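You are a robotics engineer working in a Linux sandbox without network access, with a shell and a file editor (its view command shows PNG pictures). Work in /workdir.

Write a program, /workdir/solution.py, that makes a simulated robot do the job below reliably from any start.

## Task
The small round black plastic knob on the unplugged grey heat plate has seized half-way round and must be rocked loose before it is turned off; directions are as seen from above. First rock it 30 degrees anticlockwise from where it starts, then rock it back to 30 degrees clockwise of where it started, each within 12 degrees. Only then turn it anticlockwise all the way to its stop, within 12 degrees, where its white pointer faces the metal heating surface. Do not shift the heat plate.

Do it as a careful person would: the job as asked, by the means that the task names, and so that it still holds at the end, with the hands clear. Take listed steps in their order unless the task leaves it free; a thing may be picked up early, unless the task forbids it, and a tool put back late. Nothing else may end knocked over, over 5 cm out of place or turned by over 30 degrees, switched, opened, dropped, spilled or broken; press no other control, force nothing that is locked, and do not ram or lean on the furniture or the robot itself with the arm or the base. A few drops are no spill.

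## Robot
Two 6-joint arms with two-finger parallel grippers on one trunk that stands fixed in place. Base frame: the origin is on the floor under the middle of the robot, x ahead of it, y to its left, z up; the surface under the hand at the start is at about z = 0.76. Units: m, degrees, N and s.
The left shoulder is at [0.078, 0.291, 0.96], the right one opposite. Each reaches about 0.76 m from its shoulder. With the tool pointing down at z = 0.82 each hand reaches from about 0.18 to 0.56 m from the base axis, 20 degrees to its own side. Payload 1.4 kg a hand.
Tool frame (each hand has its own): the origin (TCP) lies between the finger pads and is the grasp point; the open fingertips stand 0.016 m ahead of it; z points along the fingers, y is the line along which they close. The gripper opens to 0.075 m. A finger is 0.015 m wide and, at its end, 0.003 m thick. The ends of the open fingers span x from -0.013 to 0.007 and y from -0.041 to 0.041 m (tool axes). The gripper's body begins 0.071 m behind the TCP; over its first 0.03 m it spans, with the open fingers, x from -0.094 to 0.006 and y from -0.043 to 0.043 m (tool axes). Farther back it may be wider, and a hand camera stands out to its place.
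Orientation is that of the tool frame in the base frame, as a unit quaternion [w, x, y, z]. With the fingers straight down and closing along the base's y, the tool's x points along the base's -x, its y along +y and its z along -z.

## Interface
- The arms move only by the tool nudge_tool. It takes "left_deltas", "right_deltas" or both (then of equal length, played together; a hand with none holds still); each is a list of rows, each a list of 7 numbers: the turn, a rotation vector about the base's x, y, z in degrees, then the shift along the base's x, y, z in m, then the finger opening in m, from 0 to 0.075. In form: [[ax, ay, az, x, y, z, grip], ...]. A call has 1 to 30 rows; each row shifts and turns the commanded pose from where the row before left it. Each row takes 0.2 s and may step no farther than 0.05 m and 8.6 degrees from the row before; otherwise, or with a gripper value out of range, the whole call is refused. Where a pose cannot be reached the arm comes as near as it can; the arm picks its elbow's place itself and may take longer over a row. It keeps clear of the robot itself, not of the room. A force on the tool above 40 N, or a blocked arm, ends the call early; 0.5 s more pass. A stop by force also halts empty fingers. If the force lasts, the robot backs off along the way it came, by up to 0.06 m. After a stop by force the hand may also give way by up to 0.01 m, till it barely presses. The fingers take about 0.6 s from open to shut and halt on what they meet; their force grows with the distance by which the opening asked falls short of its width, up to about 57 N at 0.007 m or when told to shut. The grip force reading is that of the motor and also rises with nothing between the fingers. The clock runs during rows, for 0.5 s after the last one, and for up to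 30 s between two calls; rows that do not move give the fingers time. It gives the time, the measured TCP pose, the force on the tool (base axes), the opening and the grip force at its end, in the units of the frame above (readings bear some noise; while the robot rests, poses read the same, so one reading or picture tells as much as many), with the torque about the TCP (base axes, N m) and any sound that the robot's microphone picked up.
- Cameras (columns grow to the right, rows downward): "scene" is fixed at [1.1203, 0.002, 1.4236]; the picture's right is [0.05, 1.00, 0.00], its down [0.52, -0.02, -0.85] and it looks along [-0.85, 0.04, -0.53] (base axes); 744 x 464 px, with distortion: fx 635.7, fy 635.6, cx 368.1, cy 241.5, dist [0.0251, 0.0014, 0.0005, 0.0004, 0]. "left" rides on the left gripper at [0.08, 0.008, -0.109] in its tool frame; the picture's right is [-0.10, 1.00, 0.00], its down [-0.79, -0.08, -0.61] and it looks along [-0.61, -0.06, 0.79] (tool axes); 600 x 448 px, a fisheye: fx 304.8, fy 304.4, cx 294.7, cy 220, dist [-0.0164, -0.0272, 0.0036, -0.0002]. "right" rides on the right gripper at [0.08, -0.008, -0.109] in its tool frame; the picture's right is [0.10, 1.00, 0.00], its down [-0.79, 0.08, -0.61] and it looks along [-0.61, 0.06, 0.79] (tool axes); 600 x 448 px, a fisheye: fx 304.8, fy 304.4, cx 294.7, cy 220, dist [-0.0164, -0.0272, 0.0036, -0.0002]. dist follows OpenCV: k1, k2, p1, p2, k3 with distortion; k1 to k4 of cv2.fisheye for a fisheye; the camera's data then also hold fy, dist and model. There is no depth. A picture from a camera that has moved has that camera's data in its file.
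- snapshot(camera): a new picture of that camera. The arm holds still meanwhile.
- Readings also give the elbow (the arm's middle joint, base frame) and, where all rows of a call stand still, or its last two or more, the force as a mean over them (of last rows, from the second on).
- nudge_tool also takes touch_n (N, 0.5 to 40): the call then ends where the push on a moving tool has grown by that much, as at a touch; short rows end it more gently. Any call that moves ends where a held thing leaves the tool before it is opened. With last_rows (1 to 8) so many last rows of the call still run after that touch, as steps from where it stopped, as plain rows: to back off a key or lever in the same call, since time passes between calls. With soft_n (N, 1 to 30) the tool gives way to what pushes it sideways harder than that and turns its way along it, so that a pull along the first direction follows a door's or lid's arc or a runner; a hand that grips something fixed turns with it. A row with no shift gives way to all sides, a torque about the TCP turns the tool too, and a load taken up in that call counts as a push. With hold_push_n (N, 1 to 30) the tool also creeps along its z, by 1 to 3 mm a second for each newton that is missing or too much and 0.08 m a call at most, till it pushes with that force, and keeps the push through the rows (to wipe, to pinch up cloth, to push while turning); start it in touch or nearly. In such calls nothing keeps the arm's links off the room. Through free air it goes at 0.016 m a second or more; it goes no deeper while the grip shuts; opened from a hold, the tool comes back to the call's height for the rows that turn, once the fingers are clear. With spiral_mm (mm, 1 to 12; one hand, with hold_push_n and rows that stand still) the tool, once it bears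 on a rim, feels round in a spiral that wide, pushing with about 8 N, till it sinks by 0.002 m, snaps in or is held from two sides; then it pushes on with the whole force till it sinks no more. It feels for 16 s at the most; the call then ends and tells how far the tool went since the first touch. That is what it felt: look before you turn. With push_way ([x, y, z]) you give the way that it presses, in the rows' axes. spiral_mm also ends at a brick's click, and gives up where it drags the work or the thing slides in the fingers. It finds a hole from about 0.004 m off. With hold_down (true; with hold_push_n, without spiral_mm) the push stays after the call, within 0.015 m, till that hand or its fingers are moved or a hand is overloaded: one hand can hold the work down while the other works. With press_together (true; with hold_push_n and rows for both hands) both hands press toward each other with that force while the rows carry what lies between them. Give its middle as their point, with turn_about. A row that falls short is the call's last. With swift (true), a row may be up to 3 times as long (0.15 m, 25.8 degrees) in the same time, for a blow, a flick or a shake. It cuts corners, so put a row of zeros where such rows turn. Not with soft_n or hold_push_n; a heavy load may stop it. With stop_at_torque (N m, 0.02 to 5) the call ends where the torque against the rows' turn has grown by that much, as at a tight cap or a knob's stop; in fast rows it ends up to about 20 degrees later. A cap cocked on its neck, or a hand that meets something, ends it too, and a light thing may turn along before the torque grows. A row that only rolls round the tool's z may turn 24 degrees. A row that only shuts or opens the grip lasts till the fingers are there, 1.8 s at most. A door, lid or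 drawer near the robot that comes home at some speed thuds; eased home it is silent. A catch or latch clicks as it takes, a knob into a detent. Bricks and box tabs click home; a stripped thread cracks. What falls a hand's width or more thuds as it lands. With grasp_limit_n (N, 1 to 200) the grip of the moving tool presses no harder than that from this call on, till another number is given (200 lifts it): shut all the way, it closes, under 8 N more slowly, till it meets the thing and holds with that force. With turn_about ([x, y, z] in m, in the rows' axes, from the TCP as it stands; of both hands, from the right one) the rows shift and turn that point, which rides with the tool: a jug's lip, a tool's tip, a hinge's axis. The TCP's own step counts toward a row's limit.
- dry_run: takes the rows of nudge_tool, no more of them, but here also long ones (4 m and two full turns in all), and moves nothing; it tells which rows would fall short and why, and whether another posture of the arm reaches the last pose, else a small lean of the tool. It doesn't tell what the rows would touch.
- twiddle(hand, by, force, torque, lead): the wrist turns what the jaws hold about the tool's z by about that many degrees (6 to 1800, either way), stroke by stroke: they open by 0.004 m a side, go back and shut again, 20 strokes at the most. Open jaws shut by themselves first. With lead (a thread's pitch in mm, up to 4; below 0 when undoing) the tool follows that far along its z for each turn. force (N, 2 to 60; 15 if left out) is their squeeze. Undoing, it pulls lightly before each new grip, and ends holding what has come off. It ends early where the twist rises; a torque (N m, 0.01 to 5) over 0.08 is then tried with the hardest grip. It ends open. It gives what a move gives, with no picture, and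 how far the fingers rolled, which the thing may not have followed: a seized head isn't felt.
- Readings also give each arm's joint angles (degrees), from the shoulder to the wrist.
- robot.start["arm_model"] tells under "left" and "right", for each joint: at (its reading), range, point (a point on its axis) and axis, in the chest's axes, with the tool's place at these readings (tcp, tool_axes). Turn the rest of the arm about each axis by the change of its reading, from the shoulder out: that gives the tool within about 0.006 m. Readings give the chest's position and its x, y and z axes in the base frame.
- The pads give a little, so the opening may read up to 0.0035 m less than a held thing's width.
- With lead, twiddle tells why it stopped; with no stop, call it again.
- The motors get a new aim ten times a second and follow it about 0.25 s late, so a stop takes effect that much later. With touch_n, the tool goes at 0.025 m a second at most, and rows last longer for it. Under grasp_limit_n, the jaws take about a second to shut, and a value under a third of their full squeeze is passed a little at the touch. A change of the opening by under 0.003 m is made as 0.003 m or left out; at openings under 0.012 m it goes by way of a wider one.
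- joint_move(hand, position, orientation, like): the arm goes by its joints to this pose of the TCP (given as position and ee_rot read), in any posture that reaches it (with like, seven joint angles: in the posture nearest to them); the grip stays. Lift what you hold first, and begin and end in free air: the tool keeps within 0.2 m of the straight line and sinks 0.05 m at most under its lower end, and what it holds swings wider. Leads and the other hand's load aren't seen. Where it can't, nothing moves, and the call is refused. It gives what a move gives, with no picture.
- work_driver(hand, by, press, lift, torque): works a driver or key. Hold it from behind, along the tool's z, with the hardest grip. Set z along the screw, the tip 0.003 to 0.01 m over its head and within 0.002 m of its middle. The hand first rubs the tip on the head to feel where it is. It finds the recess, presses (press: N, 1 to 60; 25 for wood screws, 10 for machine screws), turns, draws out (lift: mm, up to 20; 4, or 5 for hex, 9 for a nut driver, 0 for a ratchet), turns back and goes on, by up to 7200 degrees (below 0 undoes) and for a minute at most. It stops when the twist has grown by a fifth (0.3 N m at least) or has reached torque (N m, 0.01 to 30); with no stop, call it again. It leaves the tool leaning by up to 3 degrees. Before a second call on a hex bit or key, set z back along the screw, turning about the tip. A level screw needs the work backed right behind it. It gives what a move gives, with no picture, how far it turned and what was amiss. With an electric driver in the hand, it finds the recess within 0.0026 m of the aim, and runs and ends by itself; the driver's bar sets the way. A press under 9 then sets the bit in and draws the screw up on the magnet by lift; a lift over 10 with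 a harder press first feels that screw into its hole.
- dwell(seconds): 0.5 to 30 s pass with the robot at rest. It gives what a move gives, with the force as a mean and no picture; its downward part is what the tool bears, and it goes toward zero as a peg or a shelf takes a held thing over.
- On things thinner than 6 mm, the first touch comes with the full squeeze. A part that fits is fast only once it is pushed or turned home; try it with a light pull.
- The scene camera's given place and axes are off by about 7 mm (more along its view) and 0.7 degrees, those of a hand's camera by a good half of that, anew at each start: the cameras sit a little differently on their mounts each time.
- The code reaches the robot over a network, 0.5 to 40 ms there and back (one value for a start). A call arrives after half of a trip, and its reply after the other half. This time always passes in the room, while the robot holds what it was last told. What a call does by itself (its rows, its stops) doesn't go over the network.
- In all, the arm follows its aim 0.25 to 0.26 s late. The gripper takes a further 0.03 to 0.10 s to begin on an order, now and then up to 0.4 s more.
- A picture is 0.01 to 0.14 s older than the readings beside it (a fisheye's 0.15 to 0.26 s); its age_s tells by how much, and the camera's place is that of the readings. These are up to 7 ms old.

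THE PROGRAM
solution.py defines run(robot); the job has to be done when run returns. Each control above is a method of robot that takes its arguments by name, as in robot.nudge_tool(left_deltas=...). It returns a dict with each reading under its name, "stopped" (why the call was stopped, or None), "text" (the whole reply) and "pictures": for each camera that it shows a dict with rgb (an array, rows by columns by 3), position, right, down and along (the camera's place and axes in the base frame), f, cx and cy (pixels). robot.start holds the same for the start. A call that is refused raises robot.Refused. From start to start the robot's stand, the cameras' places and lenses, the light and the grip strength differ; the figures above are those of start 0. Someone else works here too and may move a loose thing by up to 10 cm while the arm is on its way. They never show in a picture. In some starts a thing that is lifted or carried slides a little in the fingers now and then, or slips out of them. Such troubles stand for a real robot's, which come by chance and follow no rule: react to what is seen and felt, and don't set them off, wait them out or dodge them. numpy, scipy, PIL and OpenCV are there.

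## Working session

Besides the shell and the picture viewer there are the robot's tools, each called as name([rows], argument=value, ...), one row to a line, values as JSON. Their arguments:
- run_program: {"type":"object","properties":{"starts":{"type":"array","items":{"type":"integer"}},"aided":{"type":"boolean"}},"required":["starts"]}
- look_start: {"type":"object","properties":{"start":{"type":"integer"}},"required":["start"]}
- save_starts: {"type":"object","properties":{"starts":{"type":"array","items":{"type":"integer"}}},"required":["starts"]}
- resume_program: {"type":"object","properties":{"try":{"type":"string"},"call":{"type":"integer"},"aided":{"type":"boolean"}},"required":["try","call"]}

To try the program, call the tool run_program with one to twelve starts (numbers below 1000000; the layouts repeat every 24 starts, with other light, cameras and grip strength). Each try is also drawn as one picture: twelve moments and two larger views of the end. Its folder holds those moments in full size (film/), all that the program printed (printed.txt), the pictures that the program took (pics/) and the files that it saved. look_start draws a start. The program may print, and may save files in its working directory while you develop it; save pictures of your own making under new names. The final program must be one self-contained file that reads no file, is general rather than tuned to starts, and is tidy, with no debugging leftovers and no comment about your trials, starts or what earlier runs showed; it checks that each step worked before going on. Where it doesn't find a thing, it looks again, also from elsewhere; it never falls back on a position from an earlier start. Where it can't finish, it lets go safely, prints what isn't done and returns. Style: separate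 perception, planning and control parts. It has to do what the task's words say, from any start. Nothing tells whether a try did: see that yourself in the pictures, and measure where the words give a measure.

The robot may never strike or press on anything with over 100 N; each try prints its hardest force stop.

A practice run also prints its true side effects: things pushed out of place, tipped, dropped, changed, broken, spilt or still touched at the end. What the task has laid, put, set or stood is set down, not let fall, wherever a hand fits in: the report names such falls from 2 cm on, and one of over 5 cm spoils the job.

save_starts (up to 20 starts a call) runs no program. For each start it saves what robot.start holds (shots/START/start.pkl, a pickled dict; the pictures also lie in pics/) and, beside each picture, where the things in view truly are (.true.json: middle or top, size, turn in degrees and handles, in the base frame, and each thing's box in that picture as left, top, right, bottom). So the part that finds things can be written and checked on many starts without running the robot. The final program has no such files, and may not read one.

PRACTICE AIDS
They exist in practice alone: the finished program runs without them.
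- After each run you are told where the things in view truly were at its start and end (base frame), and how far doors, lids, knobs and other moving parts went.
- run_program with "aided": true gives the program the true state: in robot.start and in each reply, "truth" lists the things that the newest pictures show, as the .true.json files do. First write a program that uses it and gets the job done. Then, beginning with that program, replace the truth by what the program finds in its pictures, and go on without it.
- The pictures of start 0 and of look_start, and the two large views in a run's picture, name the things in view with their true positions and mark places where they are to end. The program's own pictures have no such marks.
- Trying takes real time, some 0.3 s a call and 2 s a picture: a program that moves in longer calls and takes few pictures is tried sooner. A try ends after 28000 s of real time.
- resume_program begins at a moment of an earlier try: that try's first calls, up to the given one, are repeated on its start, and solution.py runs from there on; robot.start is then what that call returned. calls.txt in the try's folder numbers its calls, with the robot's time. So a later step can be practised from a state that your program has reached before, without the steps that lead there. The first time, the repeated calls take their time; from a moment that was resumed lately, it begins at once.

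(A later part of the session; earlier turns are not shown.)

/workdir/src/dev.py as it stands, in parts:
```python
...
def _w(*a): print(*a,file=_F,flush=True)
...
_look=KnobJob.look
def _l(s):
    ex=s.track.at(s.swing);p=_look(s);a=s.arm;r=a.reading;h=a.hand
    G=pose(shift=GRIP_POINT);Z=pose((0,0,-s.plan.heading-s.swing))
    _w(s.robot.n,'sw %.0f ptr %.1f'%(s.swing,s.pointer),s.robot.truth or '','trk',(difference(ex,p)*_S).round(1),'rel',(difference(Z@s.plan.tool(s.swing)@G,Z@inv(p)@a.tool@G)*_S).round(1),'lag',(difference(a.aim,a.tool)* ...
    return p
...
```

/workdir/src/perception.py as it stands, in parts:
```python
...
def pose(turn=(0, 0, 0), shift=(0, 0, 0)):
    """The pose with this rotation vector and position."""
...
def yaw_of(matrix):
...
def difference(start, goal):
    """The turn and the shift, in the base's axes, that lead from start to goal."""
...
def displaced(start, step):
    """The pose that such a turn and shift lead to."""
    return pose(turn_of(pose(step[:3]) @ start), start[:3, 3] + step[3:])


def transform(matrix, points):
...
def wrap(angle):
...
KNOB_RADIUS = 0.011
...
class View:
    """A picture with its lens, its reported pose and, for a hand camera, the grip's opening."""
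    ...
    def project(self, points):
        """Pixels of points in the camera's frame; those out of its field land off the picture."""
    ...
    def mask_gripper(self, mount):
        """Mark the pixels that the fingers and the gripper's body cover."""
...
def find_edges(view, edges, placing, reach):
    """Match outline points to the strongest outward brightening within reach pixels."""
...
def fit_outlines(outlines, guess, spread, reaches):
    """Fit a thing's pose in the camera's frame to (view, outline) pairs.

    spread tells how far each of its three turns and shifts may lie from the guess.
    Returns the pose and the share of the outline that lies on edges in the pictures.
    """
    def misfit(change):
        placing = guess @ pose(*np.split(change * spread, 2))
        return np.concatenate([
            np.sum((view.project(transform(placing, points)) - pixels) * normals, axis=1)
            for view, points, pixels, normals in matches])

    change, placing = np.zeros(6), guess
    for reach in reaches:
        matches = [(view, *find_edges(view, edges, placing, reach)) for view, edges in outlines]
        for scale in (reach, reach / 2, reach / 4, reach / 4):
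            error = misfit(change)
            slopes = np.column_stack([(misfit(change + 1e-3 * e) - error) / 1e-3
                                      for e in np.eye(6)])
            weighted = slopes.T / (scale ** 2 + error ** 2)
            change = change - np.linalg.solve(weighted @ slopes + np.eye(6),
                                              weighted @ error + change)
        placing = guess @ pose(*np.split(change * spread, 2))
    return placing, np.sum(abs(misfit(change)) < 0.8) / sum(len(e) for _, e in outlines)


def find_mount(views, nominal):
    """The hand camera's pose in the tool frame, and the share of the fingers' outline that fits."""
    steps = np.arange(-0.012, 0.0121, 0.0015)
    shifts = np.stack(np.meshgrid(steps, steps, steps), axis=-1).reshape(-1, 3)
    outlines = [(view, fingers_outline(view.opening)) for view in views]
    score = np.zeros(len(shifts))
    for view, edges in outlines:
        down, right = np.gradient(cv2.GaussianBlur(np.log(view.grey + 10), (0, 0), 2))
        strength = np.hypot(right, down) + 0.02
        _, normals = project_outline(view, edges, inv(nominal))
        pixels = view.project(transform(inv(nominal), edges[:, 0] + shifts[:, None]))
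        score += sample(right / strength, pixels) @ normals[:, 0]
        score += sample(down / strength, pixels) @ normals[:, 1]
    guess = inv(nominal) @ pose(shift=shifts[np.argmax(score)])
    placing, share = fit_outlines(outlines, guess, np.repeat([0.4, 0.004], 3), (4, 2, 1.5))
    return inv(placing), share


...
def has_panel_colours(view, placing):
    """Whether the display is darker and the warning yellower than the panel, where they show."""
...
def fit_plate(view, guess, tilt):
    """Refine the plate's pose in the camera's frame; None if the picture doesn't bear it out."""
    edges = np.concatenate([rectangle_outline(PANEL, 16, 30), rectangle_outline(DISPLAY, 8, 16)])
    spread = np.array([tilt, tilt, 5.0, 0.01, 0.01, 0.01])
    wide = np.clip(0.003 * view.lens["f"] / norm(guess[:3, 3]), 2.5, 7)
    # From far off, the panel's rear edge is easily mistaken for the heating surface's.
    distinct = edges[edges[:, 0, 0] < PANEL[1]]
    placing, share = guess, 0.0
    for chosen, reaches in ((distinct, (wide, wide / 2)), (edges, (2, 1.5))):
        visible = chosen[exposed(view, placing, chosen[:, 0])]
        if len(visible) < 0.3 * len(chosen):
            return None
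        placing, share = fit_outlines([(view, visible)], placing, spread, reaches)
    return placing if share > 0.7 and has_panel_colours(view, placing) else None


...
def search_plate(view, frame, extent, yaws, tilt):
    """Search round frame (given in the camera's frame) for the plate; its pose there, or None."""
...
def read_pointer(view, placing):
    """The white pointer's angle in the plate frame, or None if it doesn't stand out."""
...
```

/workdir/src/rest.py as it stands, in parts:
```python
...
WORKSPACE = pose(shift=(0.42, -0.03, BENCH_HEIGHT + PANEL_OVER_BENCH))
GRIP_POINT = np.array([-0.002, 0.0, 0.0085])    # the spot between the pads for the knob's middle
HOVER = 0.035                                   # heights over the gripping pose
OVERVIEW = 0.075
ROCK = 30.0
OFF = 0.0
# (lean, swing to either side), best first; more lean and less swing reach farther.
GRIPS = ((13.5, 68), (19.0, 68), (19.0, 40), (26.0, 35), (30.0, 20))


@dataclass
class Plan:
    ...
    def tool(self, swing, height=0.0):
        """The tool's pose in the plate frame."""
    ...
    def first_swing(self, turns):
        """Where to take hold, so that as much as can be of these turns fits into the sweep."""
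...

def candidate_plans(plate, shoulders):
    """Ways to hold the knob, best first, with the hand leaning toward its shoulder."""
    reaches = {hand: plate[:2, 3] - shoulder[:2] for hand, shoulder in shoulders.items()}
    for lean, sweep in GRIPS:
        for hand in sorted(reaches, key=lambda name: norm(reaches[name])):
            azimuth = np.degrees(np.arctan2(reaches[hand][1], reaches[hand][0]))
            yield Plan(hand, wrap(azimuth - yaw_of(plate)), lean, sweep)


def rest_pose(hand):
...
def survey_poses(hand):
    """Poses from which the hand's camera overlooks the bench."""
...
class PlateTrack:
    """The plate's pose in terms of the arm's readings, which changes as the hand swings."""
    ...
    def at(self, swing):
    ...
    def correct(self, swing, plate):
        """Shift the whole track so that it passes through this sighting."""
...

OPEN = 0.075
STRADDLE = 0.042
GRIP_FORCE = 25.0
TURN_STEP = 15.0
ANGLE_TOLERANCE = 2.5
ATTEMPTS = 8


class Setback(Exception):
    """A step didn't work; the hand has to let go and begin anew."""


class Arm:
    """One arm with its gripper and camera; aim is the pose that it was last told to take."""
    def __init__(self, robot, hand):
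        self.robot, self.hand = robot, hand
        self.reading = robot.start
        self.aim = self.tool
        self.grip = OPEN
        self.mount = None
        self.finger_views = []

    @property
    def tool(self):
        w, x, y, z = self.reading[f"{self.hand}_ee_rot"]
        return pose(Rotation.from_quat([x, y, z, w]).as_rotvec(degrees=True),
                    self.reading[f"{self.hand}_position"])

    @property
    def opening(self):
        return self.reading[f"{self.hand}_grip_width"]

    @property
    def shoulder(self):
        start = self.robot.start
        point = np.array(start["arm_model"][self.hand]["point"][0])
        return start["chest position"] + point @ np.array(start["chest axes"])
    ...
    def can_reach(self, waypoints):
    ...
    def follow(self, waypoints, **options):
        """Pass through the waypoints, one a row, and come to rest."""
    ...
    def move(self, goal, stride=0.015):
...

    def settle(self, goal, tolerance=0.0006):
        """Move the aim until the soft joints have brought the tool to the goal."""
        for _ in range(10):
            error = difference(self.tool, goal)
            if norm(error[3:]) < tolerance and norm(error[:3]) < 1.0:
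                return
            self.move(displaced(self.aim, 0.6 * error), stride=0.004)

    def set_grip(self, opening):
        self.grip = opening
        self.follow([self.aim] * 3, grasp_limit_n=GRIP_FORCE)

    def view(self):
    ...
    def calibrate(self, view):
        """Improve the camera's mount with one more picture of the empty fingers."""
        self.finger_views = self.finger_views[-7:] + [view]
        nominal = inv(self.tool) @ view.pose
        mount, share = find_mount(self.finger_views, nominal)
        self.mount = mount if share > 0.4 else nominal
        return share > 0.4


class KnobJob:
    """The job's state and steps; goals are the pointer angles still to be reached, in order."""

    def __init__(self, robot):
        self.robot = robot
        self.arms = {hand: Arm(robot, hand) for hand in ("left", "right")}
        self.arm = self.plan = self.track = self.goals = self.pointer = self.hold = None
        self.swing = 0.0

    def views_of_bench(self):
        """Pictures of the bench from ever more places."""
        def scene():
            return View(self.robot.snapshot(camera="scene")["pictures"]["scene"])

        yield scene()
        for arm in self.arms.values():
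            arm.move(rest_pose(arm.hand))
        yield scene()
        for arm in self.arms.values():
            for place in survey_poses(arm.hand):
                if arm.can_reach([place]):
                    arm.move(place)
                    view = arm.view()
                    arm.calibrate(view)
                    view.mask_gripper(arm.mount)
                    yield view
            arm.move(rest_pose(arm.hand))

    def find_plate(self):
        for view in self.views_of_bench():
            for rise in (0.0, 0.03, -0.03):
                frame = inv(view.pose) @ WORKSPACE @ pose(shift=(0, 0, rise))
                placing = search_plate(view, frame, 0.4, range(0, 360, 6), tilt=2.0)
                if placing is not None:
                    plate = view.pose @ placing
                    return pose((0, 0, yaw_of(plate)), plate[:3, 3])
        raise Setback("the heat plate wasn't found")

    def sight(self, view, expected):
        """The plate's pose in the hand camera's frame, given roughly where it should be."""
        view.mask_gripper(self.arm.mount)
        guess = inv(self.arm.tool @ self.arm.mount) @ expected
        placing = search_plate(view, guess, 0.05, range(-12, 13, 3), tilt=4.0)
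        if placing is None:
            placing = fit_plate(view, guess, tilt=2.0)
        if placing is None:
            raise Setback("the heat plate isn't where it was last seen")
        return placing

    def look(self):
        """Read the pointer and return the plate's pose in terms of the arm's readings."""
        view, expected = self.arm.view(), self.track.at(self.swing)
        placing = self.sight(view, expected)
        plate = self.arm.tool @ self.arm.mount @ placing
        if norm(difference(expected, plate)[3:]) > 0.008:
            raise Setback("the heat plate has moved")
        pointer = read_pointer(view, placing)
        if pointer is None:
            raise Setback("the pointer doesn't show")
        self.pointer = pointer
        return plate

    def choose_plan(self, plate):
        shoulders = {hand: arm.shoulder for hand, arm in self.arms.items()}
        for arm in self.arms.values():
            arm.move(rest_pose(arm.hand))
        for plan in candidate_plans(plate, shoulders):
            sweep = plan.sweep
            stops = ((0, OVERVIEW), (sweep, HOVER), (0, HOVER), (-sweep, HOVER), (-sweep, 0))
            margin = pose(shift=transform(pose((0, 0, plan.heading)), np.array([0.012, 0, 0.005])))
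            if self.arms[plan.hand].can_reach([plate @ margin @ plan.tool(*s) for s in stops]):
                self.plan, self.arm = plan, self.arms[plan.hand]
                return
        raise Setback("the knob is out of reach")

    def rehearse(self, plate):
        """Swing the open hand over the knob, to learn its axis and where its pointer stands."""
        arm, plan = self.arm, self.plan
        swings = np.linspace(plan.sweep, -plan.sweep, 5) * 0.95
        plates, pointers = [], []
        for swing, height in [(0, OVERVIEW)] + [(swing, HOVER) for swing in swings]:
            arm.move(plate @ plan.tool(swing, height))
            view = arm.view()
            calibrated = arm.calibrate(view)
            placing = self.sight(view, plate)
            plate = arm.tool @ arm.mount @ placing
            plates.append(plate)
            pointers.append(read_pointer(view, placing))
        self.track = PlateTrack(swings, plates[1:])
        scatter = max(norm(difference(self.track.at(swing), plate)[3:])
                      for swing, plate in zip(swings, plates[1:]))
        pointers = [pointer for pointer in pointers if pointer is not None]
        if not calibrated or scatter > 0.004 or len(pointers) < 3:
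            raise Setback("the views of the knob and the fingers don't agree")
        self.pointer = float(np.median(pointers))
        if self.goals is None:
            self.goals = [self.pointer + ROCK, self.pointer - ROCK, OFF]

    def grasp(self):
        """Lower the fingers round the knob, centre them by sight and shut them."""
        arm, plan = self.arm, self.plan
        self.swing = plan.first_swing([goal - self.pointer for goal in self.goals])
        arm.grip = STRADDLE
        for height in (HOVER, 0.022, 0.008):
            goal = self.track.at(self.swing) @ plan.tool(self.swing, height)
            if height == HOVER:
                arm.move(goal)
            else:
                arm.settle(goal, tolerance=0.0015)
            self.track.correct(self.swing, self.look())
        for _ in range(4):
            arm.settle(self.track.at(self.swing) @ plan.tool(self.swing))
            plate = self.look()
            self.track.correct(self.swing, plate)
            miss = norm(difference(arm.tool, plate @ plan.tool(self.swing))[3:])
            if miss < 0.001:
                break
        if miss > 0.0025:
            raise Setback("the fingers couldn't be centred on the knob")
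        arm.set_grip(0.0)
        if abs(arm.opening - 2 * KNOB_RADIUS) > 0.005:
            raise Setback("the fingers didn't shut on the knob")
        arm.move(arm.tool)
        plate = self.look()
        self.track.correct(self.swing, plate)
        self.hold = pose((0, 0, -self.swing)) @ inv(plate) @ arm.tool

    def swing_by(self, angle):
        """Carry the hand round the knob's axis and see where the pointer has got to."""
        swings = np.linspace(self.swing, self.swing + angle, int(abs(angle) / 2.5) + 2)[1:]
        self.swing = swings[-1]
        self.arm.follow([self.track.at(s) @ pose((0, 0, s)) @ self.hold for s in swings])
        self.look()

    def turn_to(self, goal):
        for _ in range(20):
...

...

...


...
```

run_program(starts=[0], aided=true)

```text
start 0: the program ran to its end; ended at 118 s after 94 calls; force stops 0; side effects: none; picture: runs/005_start0/film.png
truly, at the start (base frame, m): heat plate dial middle [0.405, 0.045, 0.812], turned to 90.0 degrees (shut 0.0, open 180.0); bottle cap middle [0.276, -0.29, 0.883], turned -135.0 degrees; bottom cover middle [0.148, -0.17, 0.762], turned -133.0 degrees; heat plate plug middle [0.417, -0.148, 0.781], turned -136.0 degrees; small dish middle [0.339, -0.226, 0.771], turned -135.0 degrees; heat plate cord middle [0.459, -0.083, 0.813]; alcohol bottle middle [0.276, -0.29, 0.824], turned -135.0 degrees; heat plate middle [0.488, 0.007, 0.785], turned -135.0 degrees; screen cloth middle [0.209, -0.374, 0.761], its own corners [[0.211, -0.273, 0.761], [0.113, -0.37, 0.761], [0.206, -0.471, 0.761], [0.304, -0.374, 0.761]], 100% lying open; phone middle [0.46, -0.304, 0.764], turned -131.0 degrees; phone middle [0.4, -0.371, 0.764], turned -138.0 degrees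; small taped carton middle [0.571, -0.172, 0.771], turned -107.0 degrees; precision screwdriver middle [0.584, 0.243, 0.767], turned 39.0 degrees; silver driver swivel middle [0.623, 0.195, 0.77], turned to -0.0 degrees (shut 0.0, open 360.0); test key middle [0.266, -0.461, 0.776], slid to -0.0 (shut 0.0, open 0.002); battery tester middle [0.304, -0.46, 0.771], turned -135.0 degrees
truly, at the end (base frame, m): heat plate dial middle [0.405, 0.045, 0.812], turned to 0.0 degrees (shut 0.0, open 180.0); bottle cap middle [0.276, -0.29, 0.883], turned -135.0 degrees; alcohol bottle middle [0.276, -0.29, 0.824], turned -135.0 degrees; small dish middle [0.339, -0.226, 0.771], turned -135.0 degrees; bottom cover middle [0.148, -0.17, 0.762], turned -133.0 degrees; heat plate plug middle [0.417, -0.148, 0.781], turned -136.0 degrees; screen cloth middle [0.209, -0.374, 0.761], its own corners [[0.211, -0.273, 0.761], [0.113, -0.37, 0.761], [0.206, -0.471, 0.761], [0.304, -0.374, 0.761]], 100% lying open; heat plate cord middle [0.459, -0.083, 0.813]; phone middle [0.4, -0.371, 0.764], turned -138.0 degrees; phone middle [0.46, -0.304, 0.764], turned -131.0 degrees; test key middle [0.266, -0.461, 0.776], slid to -0.0 (shut 0.0, open 0.002); battery tester middle [0.304, -0.46, 0.771], turned -135.0 degrees; heat plate middle [0.488, 0.007, 0.785], turned -135.0 degrees; small taped carton middle [0.571, -0.172, 0.771], turned -107.0 degrees; precision screwdriver middle [0.584, 0.243, 0.767], turned 39.0 degrees; opening card middle [0.564, 0.359, 0.763], turned -110.0 degrees
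truly, parts that move: heat plate dial turns from 0 (shut) to 180 (open) degrees: 90 at the start, 0 to 119.8 on the way, 0 at the end; silver driver swivel turns from 0 (shut) to 360 (open) degrees: -0 at the start, -0 to -0 on the way, -0 at the end; test key slides from 0 (shut) to 2 (open) mm: -0 at the start, -0 to -0 on the way, -0 at the end; notebook cover turns from 0 (shut) to 180 (open) degrees: -0 at the start, -0 to -0 on the way, -0 at the end; earbud case lid turns from 0 (shut) to 105 (open) degrees: -0 at the start, -0 to -0 on the way, -0 at the end
pointer at -60.6 degrees, wanted -60.3
pointer at -118.7 degrees, wanted -120.3
pointer at 0.5 degrees, wanted 0.0
```

```bash
cd /workdir; tr -s ' ' < runs/005_start0/dev.txt; cat > mont.py <<'E'
import sys,pickle,cv2,numpy as np
L=pickle.load(open(sys.argv[1]+'/log.pkl','rb'))
P=[(i+1,list(o['pictures'].values())[0]['rgb']) for i,(n,k,o,t) in enumerate(L) if n=='snapshot' and k['camera']!='scene']
idx=eval(sys.argv[2]);ims=[]
for i in idx:
    im=P[i][1][60:300,140:460,::-1];im=cv2.resize((255*(im/255.)**.7).astype(np.uint8),None,fx=1.4,fy=1.4,interpolation=cv2.INTER_CUBIC);cv2.putText(im,str(P[i][0]),(5,25),0,.8,(0,255,0),2);ims.append(im)
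while len(ims)%3: ims.append(ims[0]*0)
cv2.imwrite('v/a.png',np.vstack([np.hstack(ims[i:i+3]) for i in range(0,len(ims),3)]))
E
python mont.py runs/005_start0 "[9,11,13,17,-2,-1]"
```

```text
Plan(hand='left', heading=np.float64(4.609804865026547), lean=13.5, sweep=68)
ptr -90.34954979939201 drift [-0.2 -0.4 0.1 2.1 -0.4 -0.3]
18 sw -30 ptr -89.6 (90.0, [0.405, 0.045, 0.802], -135.0) trk [ 0.2 -0.1 0.2 0.3 0.1 -0.1] rel [-1.1 0.6 -0.6 -1.8 -2.5 28.7] lag [-0.5 -2.9 0.6 -6.2] F [ 3. -1. -1.] Tz -0.02 w 0.0422
26 sw -30 ptr -89.6 (90.0, [0.405, 0.045, 0.802], -135.0) trk [-0.1 0. -0.2 -1. -1.2 -0.7] rel [ 0.2 0.1 0.3 -1.1 1.2 23.5] lag [-0.2 -2.5 2.7 1.4] F [-5. 4. 0.] Tz -0.04 w 0.0422
30 sw -30 ptr -88.7 (90.0, [0.405, 0.045, 0.802], -135.0) trk [ 0. -0.1 -0.1 -0. 0. 0. ] rel [0.1 0.1 0.2 0.1 0.7 8. ] lag [-0. 1.5 0.3 3.8] F [1. 0. 2.] Tz 0.0 w 0.0422
41 sw -30 ptr -88.8 (90.0, [0.405, 0.045, 0.802], -135.0) trk [-0.1 -0. -0. 0.6 0.4 0.3] rel [ 0. -0. -0.1 1.1 -0.1 -1.7] lag [0. 0.7 0.7 1. ] F [ 1. -1. 0.] Tz 0.05 w 0.0422
52 sw -30 ptr -88.8 (90.0, [0.405, 0.045, 0.802], -135.0) trk [-0.2 0. 0.1 0.8 0.6 0.4] rel [-0.1 0.3 -0.1 -0.1 -1. -1.2] lag [ 0.2 -1.1 2. -6.5] F [ 3. -3. -1.] Tz 0.02 w 0.0422
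57 sw -30 ptr -89.0 (90.0, [0.405, 0.045, 0.802], -135.0) trk [ 0.2 -0. 0.2 0.2 0.6 -0.2] rel [ 0. -0.1 -0.2 0.2 -0.7 -0.3] lag [ 0.3 -2. 2. -7.3] F [ 2. -1. -1.] Tz 0.0 w 0.0422
60 sw -30 ptr -88.2 (90.0, [0.405, 0.045, 0.802], -135.0) trk [-0. -0. 0. -0.2 -0.1 -0.3] rel [ 0.2 -0. -0.4 0.2 -0.1 -0.1] lag [ 0. 0.1 0.2 -0.4] F [ 3. -2. 2.] Tz 0.04 w 0.0235
62 sw -15 ptr -75.0 (75.5, [0.405, 0.045, 0.802], -135.0) trk [-0. 0. -0.2 -0.2 -0.2 -0. ] rel [ 0.3 0.1 -0.8 0.3 -0.1 -0.3] lag [-0.6 -0.1 -0.3 -0.2] F [ 1. -1. 2.] Tz -0.06 w 0.0235
64 sw -1 ptr -60.6 (61.0, [0.405, 0.045, 0.802], -135.0) trk [-0. 0.1 -0.1 -0.1 0.1 0. ] rel [ 0.3 -0.1 -1. 0.4 -0.1 -0.4] lag [-0.7 0. 0. -0.2] F [ 3. -2. 2.] Tz -0.06 w 0.0235
66 sw -16 ptr -73.6 (74.7, [0.405, 0.045, 0.802], -135.0) trk [-0. 0. -0.2 -0.1 -0.3 -0.1] rel [ 0.2 -0.3 0.2 0.3 -0.1 -0.2] lag [ 0.5 -0.1 -0.3 -0.2] F [-1. 0. 1.] Tz 0.07 w 0.0235
68 sw -31 ptr -88.8 (90.0, [0.405, 0.045, 0.802], -135.0) trk [ 0.1 -0. -0.2 -0.3 -0.1 -0. ] rel [ 0.2 -0.3 -0.1 0.3 -0. -0.2] lag [ 0.1 -0.3 -0.1 -0.1] F [-3. 2. 0.] Tz 0.09 w 0.0235
70 sw -46 ptr -103.1 (104.7, [0.405, 0.045, 0.802], -135.0) trk [ 0.2 0. -0.1 0. 0.2 0.2] rel [ 0.4 -0.5 0. 0.3 -0. -0.3] lag [0.4 0. 0.1 0.1] F [-4. 3. -0.] Tz 0.04 w 0.0235
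72 sw -61 ptr -118.7 (119.8, [0.405, 0.045, 0.802], -135.0) trk [-0.1 0.1 -0.2 0.1 0. 0.7] rel [ 0.4 -0.2 -0. 0.3 -0.1 -0.3] lag [0.2 0.1 0. 0.5] F [-5. 3. 0.] Tz 0.05 w 0.0235
74 sw -46 ptr -105.1 (105.8, [0.405, 0.045, 0.802], -135.0) trk [ 0.1 0. 0. -0.2 -0.1 0.6] rel [ 0.1 -0.1 -1. 0.3 -0. -0.3] lag [-0.5 -0.1 -0.2 0.5] F [ 3. -2. 2.] Tz -0.03 w 0.0235
76 sw -31 ptr -89.3 (91.0, [0.405, 0.045, 0.802], -135.0) trk [ 0.1 -0.1 0.1 0.1 0. 0.2] rel [ 0. -0. -1.1 0.3 -0.1 -0.2] lag [-0.6 0.1 -0. 0.2] F [ 4. -2. 2.] Tz -0.09 w 0.0235
78 sw -16 ptr -74.9 (76.1, [0.405, 0.045, 0.802], -135.0) trk [-0. 0. -0.1 0.2 0.4 -0. ] rel [ 0.1 -0.1 -1.1 0.3 -0.1 -0.3] lag [-0.8 0.3 0.4 -0.2] F [ 1. -1. 1.] Tz -0.1 w 0.0235
80 sw -1 ptr -60.7 (60.7, [0.405, 0.045, 0.802], -135.0) trk [-0. 0. -0.2 -0.2 -0.3 0.3] rel [ 0.2 -0.1 -0.7 0.5 -0.1 -0.5] lag [-0.5 0. -0.5 -0.1] F [ 1. -0. 1.] Tz -0.03 w 0.0235
82 sw 14 ptr -46.4 (46.0, [0.405, 0.045, 0.802], -135.0) trk [-0.2 0.1 -0.2 -0.5 0.1 0.4] rel [ 0.2 -0.3 -0.9 0.5 -0.1 -0.6] lag [-0.7 -0.2 -0. -0.1] F [-1. 1. 0.] Tz -0.1 w 0.0235
84 sw 29 ptr -30.3 (31.1, [0.405, 0.045, 0.802], -135.0) trk [-0.1 0. -0.1 -0.1 0. 0.2] rel [-0. -0.6 -1.2 0.4 -0.1 -0.5] lag [-0.8 0. 0.1 -0.2] F [-1. 0. 0.] Tz -0.06 w 0.0235
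86 sw 44 ptr -13.2 (15.9, [0.405, 0.045, 0.802], -135.0) trk [-0. -0. -0.1 -0.4 -0.1 0.3] rel [-0.2 -0.3 -0.9 0.3 -0. -0.2] lag [-0.7 -0.4 0.1 0.3] F [-4. 3. 0.] Tz -0.06 w 0.0235
88 sw 58 ptr 0.5 (2.3, [0.405, 0.045, 0.802], -135.0) trk [-0.3 0. -0. -0.3 0.2 0.7] rel [-0.4 -0.3 -0.7 0.3 0. -0.2] lag [-0.3 -0.3 0.5 0.6] F [-5. 3. 0.] Tz -0.02 w 0.0235
92 sw 58 ptr 0.5 (0.0, [0.405, 0.045, 0.802], -135.0) trk [-0.1 0.2 -0.3 -1. -0.7 1.6] rel [ 0.8 0.6 -0.5 -2.4 3.8 24.4] lag [-0.4 -3.7 2.8 -8.8] F [ 0. -0. -2.] Tz 0.01 w 0.0751
```

View /workdir/v/a.png

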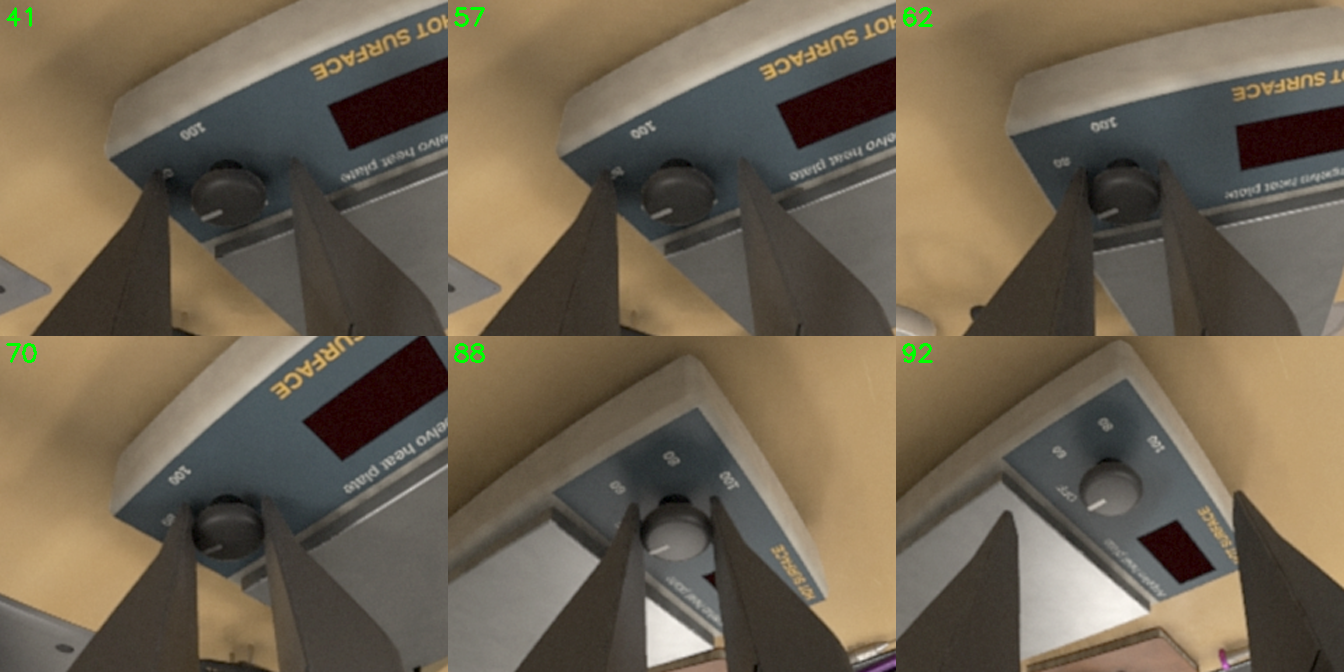

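```bash
cd /workdir; python -c "
import pickle,numpy as np
np.set_printoptions(linewidth=200,suppress=True)
L=pickle.load(open('runs/005_start0/log.pkl','rb'))
keys=set(L[1][2])
for i,(n,k,o,t) in enumerate(L):
    if n=='nudge_tool':
        new={a:o[a] for a in o if a not in keys and 'allow' not in a}
        if new: print(i+1,new)
        if 18<=i<56: print(i+1,(np.sum(k['left_deltas'],0)[3:6]*1000).round(1),o['left_position'],o['left_joint angles'])
"
```

```text
19 [ 1.5 -0.6 -4.1] [0.4035, 0.0496, 0.8488] [35.4, 36.7, 0.0, 85.1, 47.7, 80.1, -32.8]
20 [ 0.  -0.1 -2.8] [0.4038, 0.0497, 0.8476] [35.4, 36.7, 0.0, 85.4, 47.4, 80.1, -32.7]
21 [-0.2 -0.2 -2. ] [0.404, 0.0495, 0.847] [35.4, 36.7, 0.0, 85.5, 47.1, 80.1, -32.7]
22 [-0.3 -0.  -1.7] [0.4032, 0.051, 0.8462] [35.4, 36.8, 0.0, 85.7, 47.1, 80.6, -32.4]
23 [ 0.2 -0.9 -1.2] [0.4029, 0.0502, 0.846] [35.6, 36.8, 0.0, 85.7, 47.1, 80.6, -32.3]
24 [ 0.4 -0.5 -1.1] [0.403, 0.0503, 0.8456] [35.5, 36.8, 0.0, 85.7, 47.1, 80.6, -32.3]
25 [ 0.3 -0.5 -0.8] [0.4033, 0.0497, 0.8449] [35.5, 37.0, 0.0, 85.5, 47.1, 80.5, -32.3]
27 [-0.8 -1.1 -9.2] [0.4064, 0.0457, 0.8395] [35.7, 37.7, 0.0, 85.8, 45.3, 80.5, -32.2]
28 [-2.6  1.3 -6. ] [0.4041, 0.0471, 0.8337] [35.7, 38.1, 0.0, 86.3, 44.8, 80.5, -32.2]
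29 [-1.2  0.5 -2.5] [0.4027, 0.048, 0.8295] [35.7, 38.3, 0.0, 87.1, 44.1, 80.5, -32.2]
31 [-0.6 -0.2 -4.8] [0.4024, 0.0478, 0.8258] [35.7, 38.7, 0.0, 87.4, 43.6, 80.2, -32.2]
32 [-0.4 -0.  -2.6] [0.4014, 0.0485, 0.8227] [35.7, 38.7, 0.0, 88.2, 42.8, 80.2, -32.5]
33 [ 0.2 -0.5 -0.7] [0.4018, 0.0483, 0.8223] [35.7, 38.7, 0.0, 88.2, 42.6, 80.2, -32.5]
34 [-0.1 -0.3 -0.5] [0.4018, 0.0484, 0.8223] [35.7, 38.7, 0.0, 88.2, 42.6, 80.2, -32.5]
35 [-0.1 -0.4 -0.5] [0.4014, 0.0475, 0.822] [35.8, 38.8, 0.0, 88.2, 42.6, 80.3, -32.3]
36 [ 0.2  0.1 -0.3] [0.4011, 0.0477, 0.8209] [35.8, 38.9, 0.0, 88.2, 42.5, 80.3, -32.3]
37 [0.3 0.  0.4] [0.4011, 0.0477, 0.8208] [35.8, 38.9, 0.0, 88.2, 42.5, 80.3, -32.3]
38 [0.3 0.  0.4] [0.4009, 0.048, 0.8197] [35.8, 39.1, 0.0, 88.2, 42.6, 80.3, -32.3]
39 [ 0.5 -0.2  1.1] [0.4012, 0.0477, 0.8201] [35.8, 39.1, 0.0, 88.1, 42.6, 80.3, -32.3]
40 [0.3 0.  0.8] [0.4025, 0.047, 0.8201] [35.8, 39.1, 0.0, 88.1, 42.2, 80.3, -32.4]
42 [-0.1  0.7  1. ] [0.4025, 0.0472, 0.8201] [35.8, 39.1, 0.0, 88.1, 42.2, 80.3, -32.5]
43 [-0.1  0.6  1. ] [0.4008, 0.0483, 0.8199] [35.8, 39.1, 0.0, 88.1, 42.7, 80.3, -32.4]
44 [ 0.9 -0.1  1.1] [0.401, 0.0487, 0.82] [35.7, 39.1, 0.0, 88.1, 42.7, 80.3, -32.4]
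45 [ 0.8 -0.3  1.1] [0.401, 0.0485, 0.8203] [35.8, 39.1, 0.0, 88.0, 42.9, 80.3, -32.4]
46 [ 0.8 -0.2  0.9] [0.4024, 0.048, 0.8205] [35.7, 39.0, 0.0, 88.0, 42.5, 80.3, -32.4]
47 [-0.1  0.1  0.8] [0.4027, 0.0483, 0.8206] [35.6, 39.0, 0.0, 88.0, 42.5, 80.3, -32.4]
48 [-0.3 -0.1  0.7] [0.4027, 0.0483, 0.8206] [35.6, 39.0, 0.0, 88.0, 42.5, 80.3, -32.4]
49 [-0.3 -0.1  0.7] [0.4023, 0.0479, 0.8207] [35.7, 39.0, 0.0, 88.0, 42.6, 80.3, -32.4]
50 [-0.   0.1  0.6] [0.4023, 0.0488, 0.8209] [35.6, 39.0, 0.0, 88.0, 42.8, 80.3, -32.5]
51 [-0.  -0.4  0.5] [0.4021, 0.0485, 0.821] [35.7, 39.0, 0.0, 88.0, 42.7, 80.3, -32.4]
53 [0.6 0.2 0.7] [0.4023, 0.0484, 0.8217] [35.7, 38.7, 0.0, 88.3, 42.4, 80.3, -32.4]
54 [0.5 0.3 0.2] [0.4027, 0.0489, 0.8216] [35.6, 38.8, 0.0, 88.3, 42.4, 80.3, -32.4]
55 [ 0.2 -0.   0.3] [0.4027, 0.0489, 0.8216] [35.6, 38.7, 0.0, 88.3, 42.4, 80.3, -32.5]
56 [ 0.2 -0.   0.3] [0.4027, 0.0489, 0.8217] [35.6, 38.7, 0.0, 88.3, 42.4, 80.3, -32.5]
63 {'heard': 'click'}
71 {'heard': 'click'}
79 {'heard': 'click'}
89 {'heard': 'click'}
```

```bash
cd /workdir; python - <<'E'
s=open('src/perception.py').read()
def rep(a,b):
    global s
    assert s.count(a)==1,a
    s=s.replace(a,b)
rep('''    Returns the pose and the share of the outline that lies on edges in the pictures.
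''','')
rep('''    return placing, np.sum(abs(misfit(change)) < 0.8) / sum(len(e) for _, e in outlines)
''','''    return placing


def support(view, edges, placing):
    """The share of an outline that lies on edges in the picture."""
    if len(edges) < 6:
        return 0.0
    points, pixels, _ = find_edges(view, edges, placing, 1.5)
    gaps = norm(view.project(transform(placing, points)) - pixels, axis=1)
    return np.sum(gaps < 0.8) / len(edges)
''')
rep('''    """The hand camera's pose in the tool frame, and the share of the fingers' outline that fits."""''','''    """The hand camera's pose in the tool frame, or None if the fingers don't stand out."""''')
rep('''    placing, share = fit_outlines(outlines, guess, np.repeat([0.4, 0.004], 3), (4, 2, 1.5))
    return inv(placing), share
''','''    placing = fit_outlines(outlines, guess, np.repeat([0.4, 0.004], 3), (4, 2, 1.5))
    share = np.mean([support(view, edges, placing) for view, edges in outlines])
    return inv(placing) if share > 0.5 else None
''')
rep("np.arange(-0.012, 0.0121, 0.0015)","np.linspace(-0.015, 0.015, 21)")
rep('''    placing, share = guess, 0.0
''','''    placing = guess
''')
rep('''        placing, share = fit_outlines([(view, visible)], placing, spread, reaches)
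    return placing if share > 0.7 and has_panel_colours(view, placing) else None
''','''        placing = fit_outlines([(view, visible)], placing, spread, reaches)
    crosswise = visible[:, 0, 0] == visible[:, 1, 0]
    share = min(support(view, visible[part], placing) for part in (crosswise, ~crosswise))
    return placing if share > 0.6 and has_panel_colours(view, placing) else None
''')
rep("From far off, the panel's","From a rough guess, the panel's")
open('src/perception.py','w').write(s)

s=open('src/rest.py').read()
rep("GRIP_POINT = np.array([-0.002, 0.0, 0.0085])    #","GRIP_POINT = np.array([-0.002, 0.0, 0.009])     #")
rep('''(30.0, 20))
''','''(30.0, 20))
# One attempt each: how far the swing is set off to one side, for other views of the knob.
SKEWS = (0, 0, 12, -12, 0, 20, -20, 0, 12, -12, 0, 0)
''')
rep("def candidate_plans(plate, shoulders):","def candidate_plans(plate, shoulders, skew):")
rep("wrap(azimuth - yaw_of(plate))","wrap(azimuth + skew - yaw_of(plate))")
a=s.index("OPEN = 0.075");b=s.index("class Setback")
s=s[:a]+'''OPEN = 0.075
STRADDLE = 0.042
GRIP_FORCE = 25.0
FIRM_GRIP_FORCE = 45.0
TURN_STEP = 15.0
ANGLE_TOLERANCE = 2.5
OFF_TOLERANCE = 5.0


'''+s[b:]
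rep('''    def set_grip(self, opening):
        self.grip = opening
        self.follow([self.aim] * 3, grasp_limit_n=GRIP_FORCE)
''','''    def rest(self):
        self.move(rest_pose(self.hand))

    def set_grip(self, opening, **options):
        self.grip = opening
        self.follow([self.aim] * 3, **options)
''')
rep('''        mount, share = find_mount(self.finger_views, nominal)
        self.mount = mount if share > 0.4 else nominal
        return share > 0.4
''','''        mount = find_mount(self.finger_views, nominal)
        self.calibrated = mount is not None
        self.mount = mount if self.calibrated else nominal
''')
rep('''        self.mount = None
''','''        self.mount = None
        self.calibrated = False
''')
rep('''    @property
    def shoulder(self):''','''    @property
    def twist_lag(self):
        """How far the hand trails its aim in an anticlockwise turn."""
        return difference(self.tool, self.aim)[2]

    @property
    def shoulder(self):''')
rep("def settle(self, goal, tolerance=0.0006):","def settle(self, goal, tolerance):")
s=s[:s.index("class KnobJob")]+'''class KnobJob:
    """The job's state and steps."""

    def __init__(self, robot):
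        self.robot = robot
        self.arms = {hand: Arm(robot, hand) for hand in ("left", "right")}
        self.arm = self.plan = self.track = None
        self.pointer = None     # the pointer's angle as last known
        self.rocks = None       # the pointer angles still to be rocked to, in order
        self.is_off = False
        self.swing = 0.0        # the hand's angle from the middle of its sweep
        self.hold = None        # the gripping tool's pose in the plate frame, at no swing
        self.grip_force = GRIP_FORCE

    def views_of_bench(self):
        """Pictures of the bench from ever more places."""
        def scene():
            return View(self.robot.snapshot(camera="scene")["pictures"]["scene"])

        yield scene()
        for arm in self.arms.values():
            for place in survey_poses(arm.hand):
                if arm.can_reach([place]):
                    arm.move(place)
                    view = arm.view()
                    arm.calibrate(view)
                    view.mask_gripper(arm.mount)
                    yield view
                    yield scene()
            arm.rest()

    def find_plate(self):
        """The plate's rough pose in the base frame."""
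        for view in self.views_of_bench():
            for rise in (0.0, 0.03, -0.03):
                frame = inv(view.pose) @ WORKSPACE @ pose(shift=(0, 0, rise))
                placing = search_plate(view, frame, 0.4, range(0, 360, 6), tilt=2.0)
                if placing is not None:
                    plate = view.pose @ placing
                    return pose((0, 0, yaw_of(plate)), plate[:3, 3])
        raise Setback("the heat plate wasn't found")

    def sight(self, view, expected):
        """The plate's pose in terms of the arm's readings and the pointer's angle, or None each."""
        view.mask_gripper(self.arm.mount)
        camera = self.arm.tool @ self.arm.mount
        guess = inv(camera) @ expected
        placing = search_plate(view, guess, 0.05, range(-12, 13, 3), tilt=4.0)
        if placing is None:
            placing = fit_plate(view, guess, tilt=2.0)
        if placing is None:
            return None, None
        return camera @ placing, read_pointer(view, placing)

    def look(self):
        """Sight the plate anew, and make sure that it has stayed in its place."""
        expected = self.track.at(self.swing)
        plate, pointer = self.sight(self.arm.view(), expected)
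        if plate is not None and norm(difference(expected, plate)[3:]) > 0.006:
            raise Setback("the heat plate isn't where it was")
        return plate, pointer

    def relocate(self):
        """Bring the track up to date, and return the plate's pose."""
        plate, _ = self.look()
        if plate is None:
            raise Setback("the heat plate is lost from view")
        self.track.correct(self.swing, plate)
        return plate

    def choose_plan(self, plate, skew):
        """Take the best plan whose whole sweep is in reach with some margin."""
        shoulders = {hand: arm.shoulder for hand, arm in self.arms.items()}
        for plan in candidate_plans(plate, shoulders, skew):
            sweep = plan.sweep
            stops = ((0, OVERVIEW), (sweep, HOVER), (0, HOVER), (-sweep, HOVER), (-sweep, 0))
            margin = pose(shift=transform(pose((0, 0, plan.heading)), np.array([0.012, 0, 0.005])))
            if self.arms[plan.hand].can_reach([plate @ margin @ plan.tool(*s) for s in stops]):
                self.plan, self.arm = plan, self.arms[plan.hand]
                return
        raise Setback("the knob is out of reach")

    def rehearse(self, plate):
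        """Swing the open hand over the knob, to learn its axis and where its pointer stands."""
        arm, plan = self.arm, self.plan
        stops = [(share * plan.sweep, HOVER) for share in (0.95, 0.5, 0, -0.5, -0.95)]
        plates, pointers = {}, []
        for swing, height in [(0, OVERVIEW)] + stops:
            arm.move(plate @ plan.tool(swing, height))
            view = arm.view()
            arm.calibrate(view)
            seen, pointer = self.sight(view, plate)
            if seen is not None:
                plate = plates[swing] = seen
            elif height == OVERVIEW:
                raise Setback("the heat plate isn't under the hand")
            if pointer is not None:
                pointers.append(pointer)
        if not arm.calibrated or len(plates) < 4 or len(pointers) < 3:
            raise Setback("the knob and the fingers don't show well enough")
        self.track = PlateTrack(list(plates), list(plates.values()))
        if any(norm(difference(self.track.at(s), p)[3:]) > 0.004 for s, p in plates.items()):
            raise Setback("the views of the heat plate don't agree")
        self.pointer = float(np.median(pointers))

    def grasp(self):
        """Lower the fingers round the knob, centre them by sight and shut them."""
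        arm, plan = self.arm, self.plan
        self.swing = plan.first_swing([goal - self.pointer for goal in self.rocks + [OFF]])
        arm.grip = STRADDLE
        arm.move(self.track.at(self.swing) @ plan.tool(self.swing, HOVER))
        for height in (0.022, 0.008):
            arm.settle(self.relocate() @ plan.tool(self.swing, height), 0.002)
        goal = self.relocate() @ plan.tool(self.swing)
        for allowed in (0.0015, 0.002, 0.0025):
            arm.settle(goal, 0.001)
            goal = self.relocate() @ plan.tool(self.swing)
            if norm(difference(arm.tool, goal)[3:]) < allowed:
                break
        else:
            raise Setback("the fingers couldn't be centred on the knob")
        arm.set_grip(0.0, grasp_limit_n=self.grip_force)
        self.check_hold()
        arm.move(arm.tool)      # takes the joints' spring load off the plate
        self.hold = pose((0, 0, -self.swing)) @ inv(self.relocate()) @ arm.tool

    def check_hold(self):
        if abs(self.arm.opening - 2 * KNOB_RADIUS) > 0.005:
            raise Setback("the fingers don't hold the knob")

    def swing_by(self, angle):
        """Carry the hand round the knob's axis."""
        swings = np.linspace(self.swing, self.swing + angle, int(abs(angle) / 2.5) + 2)[1:]
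        self.swing = swings[-1]
        self.arm.follow([self.track.at(s) @ pose((0, 0, s)) @ self.hold for s in swings])
        self.check_hold()

    def turn_to(self, goal):
        """Turn the knob step by step, checking by its pointer that it follows the hand."""
        unseen = 0
        for _ in range(20):
            if abs(goal - self.pointer) < ANGLE_TOLERANCE:
                return
            step = np.clip(goal - self.pointer, -TURN_STEP, TURN_STEP)
            step = np.clip(self.swing + step, -self.plan.sweep, self.plan.sweep) - self.swing
            if abs(step) < 1:
                raise Setback("the hand is at the end of its sweep")
            self.swing_by(step)
            _, pointer = self.look()
            unseen = unseen + 1 if pointer is None else 0
            if unseen > 2:
                raise Setback("the pointer is lost from view")
            if pointer is not None and abs(pointer - self.pointer - step) > 7:
                break
            self.pointer = self.pointer + step if pointer is None else pointer
        self.grip_force = FIRM_GRIP_FORCE
        raise Setback("the knob doesn't follow the hand")

    def ease_to_stop(self):
        """Turn on by a few degrees at most, until the stop holds the wrist back."""
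        free_lag = self.arm.twist_lag
        for _ in range(7):
            self.swing_by(1.0)
            if self.arm.twist_lag > free_lag + 0.8:
                return

    def let_go(self):
        """Open the fingers and draw them back from the knob."""
        arm = self.arm
        if arm is None or arm.grip == OPEN:
            return
        if arm.grip < STRADDLE:
            arm.move(arm.tool)
        arm.set_grip(STRADDLE)
        if arm.opening < STRADDLE - 0.008:
            raise Setback("the fingers didn't open")
        arm.move(arm.aim @ pose(shift=(0, 0, -0.05)), stride=0.005)
        arm.set_grip(OPEN)

    def withdraw(self):
        """Let go and bring both hands to rest; tells whether they got there."""
        for _ in range(3):
            try:
                self.let_go()
                for arm in self.arms.values():
                    arm.rest()
                return True
            except (Setback, self.robot.Refused) as reason:
                print(f"While withdrawing: {reason}.")
        return False

    def attempt(self, skew):
        """Find the knob, take hold of it and do as much as is left of the job."""
        plate = self.find_plate()
        self.choose_plan(plate, skew)
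        for arm in self.arms.values():
            if arm is not self.arm:
                arm.rest()
        self.rehearse(plate)
        if self.rocks is None:
            print(f"The pointer starts at {self.pointer:.1f} degrees from OFF.")
            self.rocks = [self.pointer + ROCK, self.pointer - ROCK]
        if self.rocks or abs(self.pointer - OFF) > ANGLE_TOLERANCE:
            self.grasp()
            while self.rocks:
                self.turn_to(self.rocks[0])
                self.rocks.pop(0)
                print(f"Rocked to {self.pointer:.1f} degrees.")
            self.turn_to(OFF)
            self.ease_to_stop()
            self.let_go()
            _, pointer = self.look()
            if pointer is None or abs(pointer - OFF) > OFF_TOLERANCE:
                raise Setback("the released knob isn't seen to be at OFF")
            self.pointer = pointer
        self.is_off = True

    def outcome(self):
        if self.is_off:
            return f"Done: the knob is at its stop, {self.pointer:.1f} degrees from OFF by sight."
        steps = ["rocking the knob anticlockwise", "rocking it clockwise", "turning it off"]
        done = 0 if self.rocks is None else 2 - len(self.rocks)
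        return f"Not done: {', '.join(steps[done:])}."


def run(robot):
    job = KnobJob(robot)
    clear = job.withdraw()
    for skew in SKEWS:
        if job.is_off or not clear:
            break
        try:
            job.attempt(skew)
        except (Setback, robot.Refused) as reason:
            print(f"Letting go, because {reason}.")
        finally:
            clear = job.withdraw()
    print(job.outcome())
    if not clear:
        print("Not done: bringing the hands to rest.")
'''
open('src/rest.py','w').write(s)
s=open('src/dev.py').read()
rep("p=_look(s);a=s.arm;r=a.reading;h=a.hand","p,ptr=_look(s);a=s.arm;r=a.reading;h=a.hand\n    if p is None: _w(s.robot.n,'NOPLATE');return p,ptr")
rep("%(s.swing,s.pointer)","%(s.swing,np.nan if ptr is None else ptr)")
rep("    return p\n","    return p,ptr\n")
open('src/dev.py','w').write(s)
E
sed -i 's/M,sh=find_mount(\(.*\));print(\(.*\),round(sh,2))/M=find_mount(\1);print(\2)/' t2.py; python t2.py | grep -c -i none; python t1.py $(seq 0 39) | grep -i none; cat src/perception.py src/rest.py src/dev.py > solution.py
```

```text
0
24 NONE
33 NONE
```

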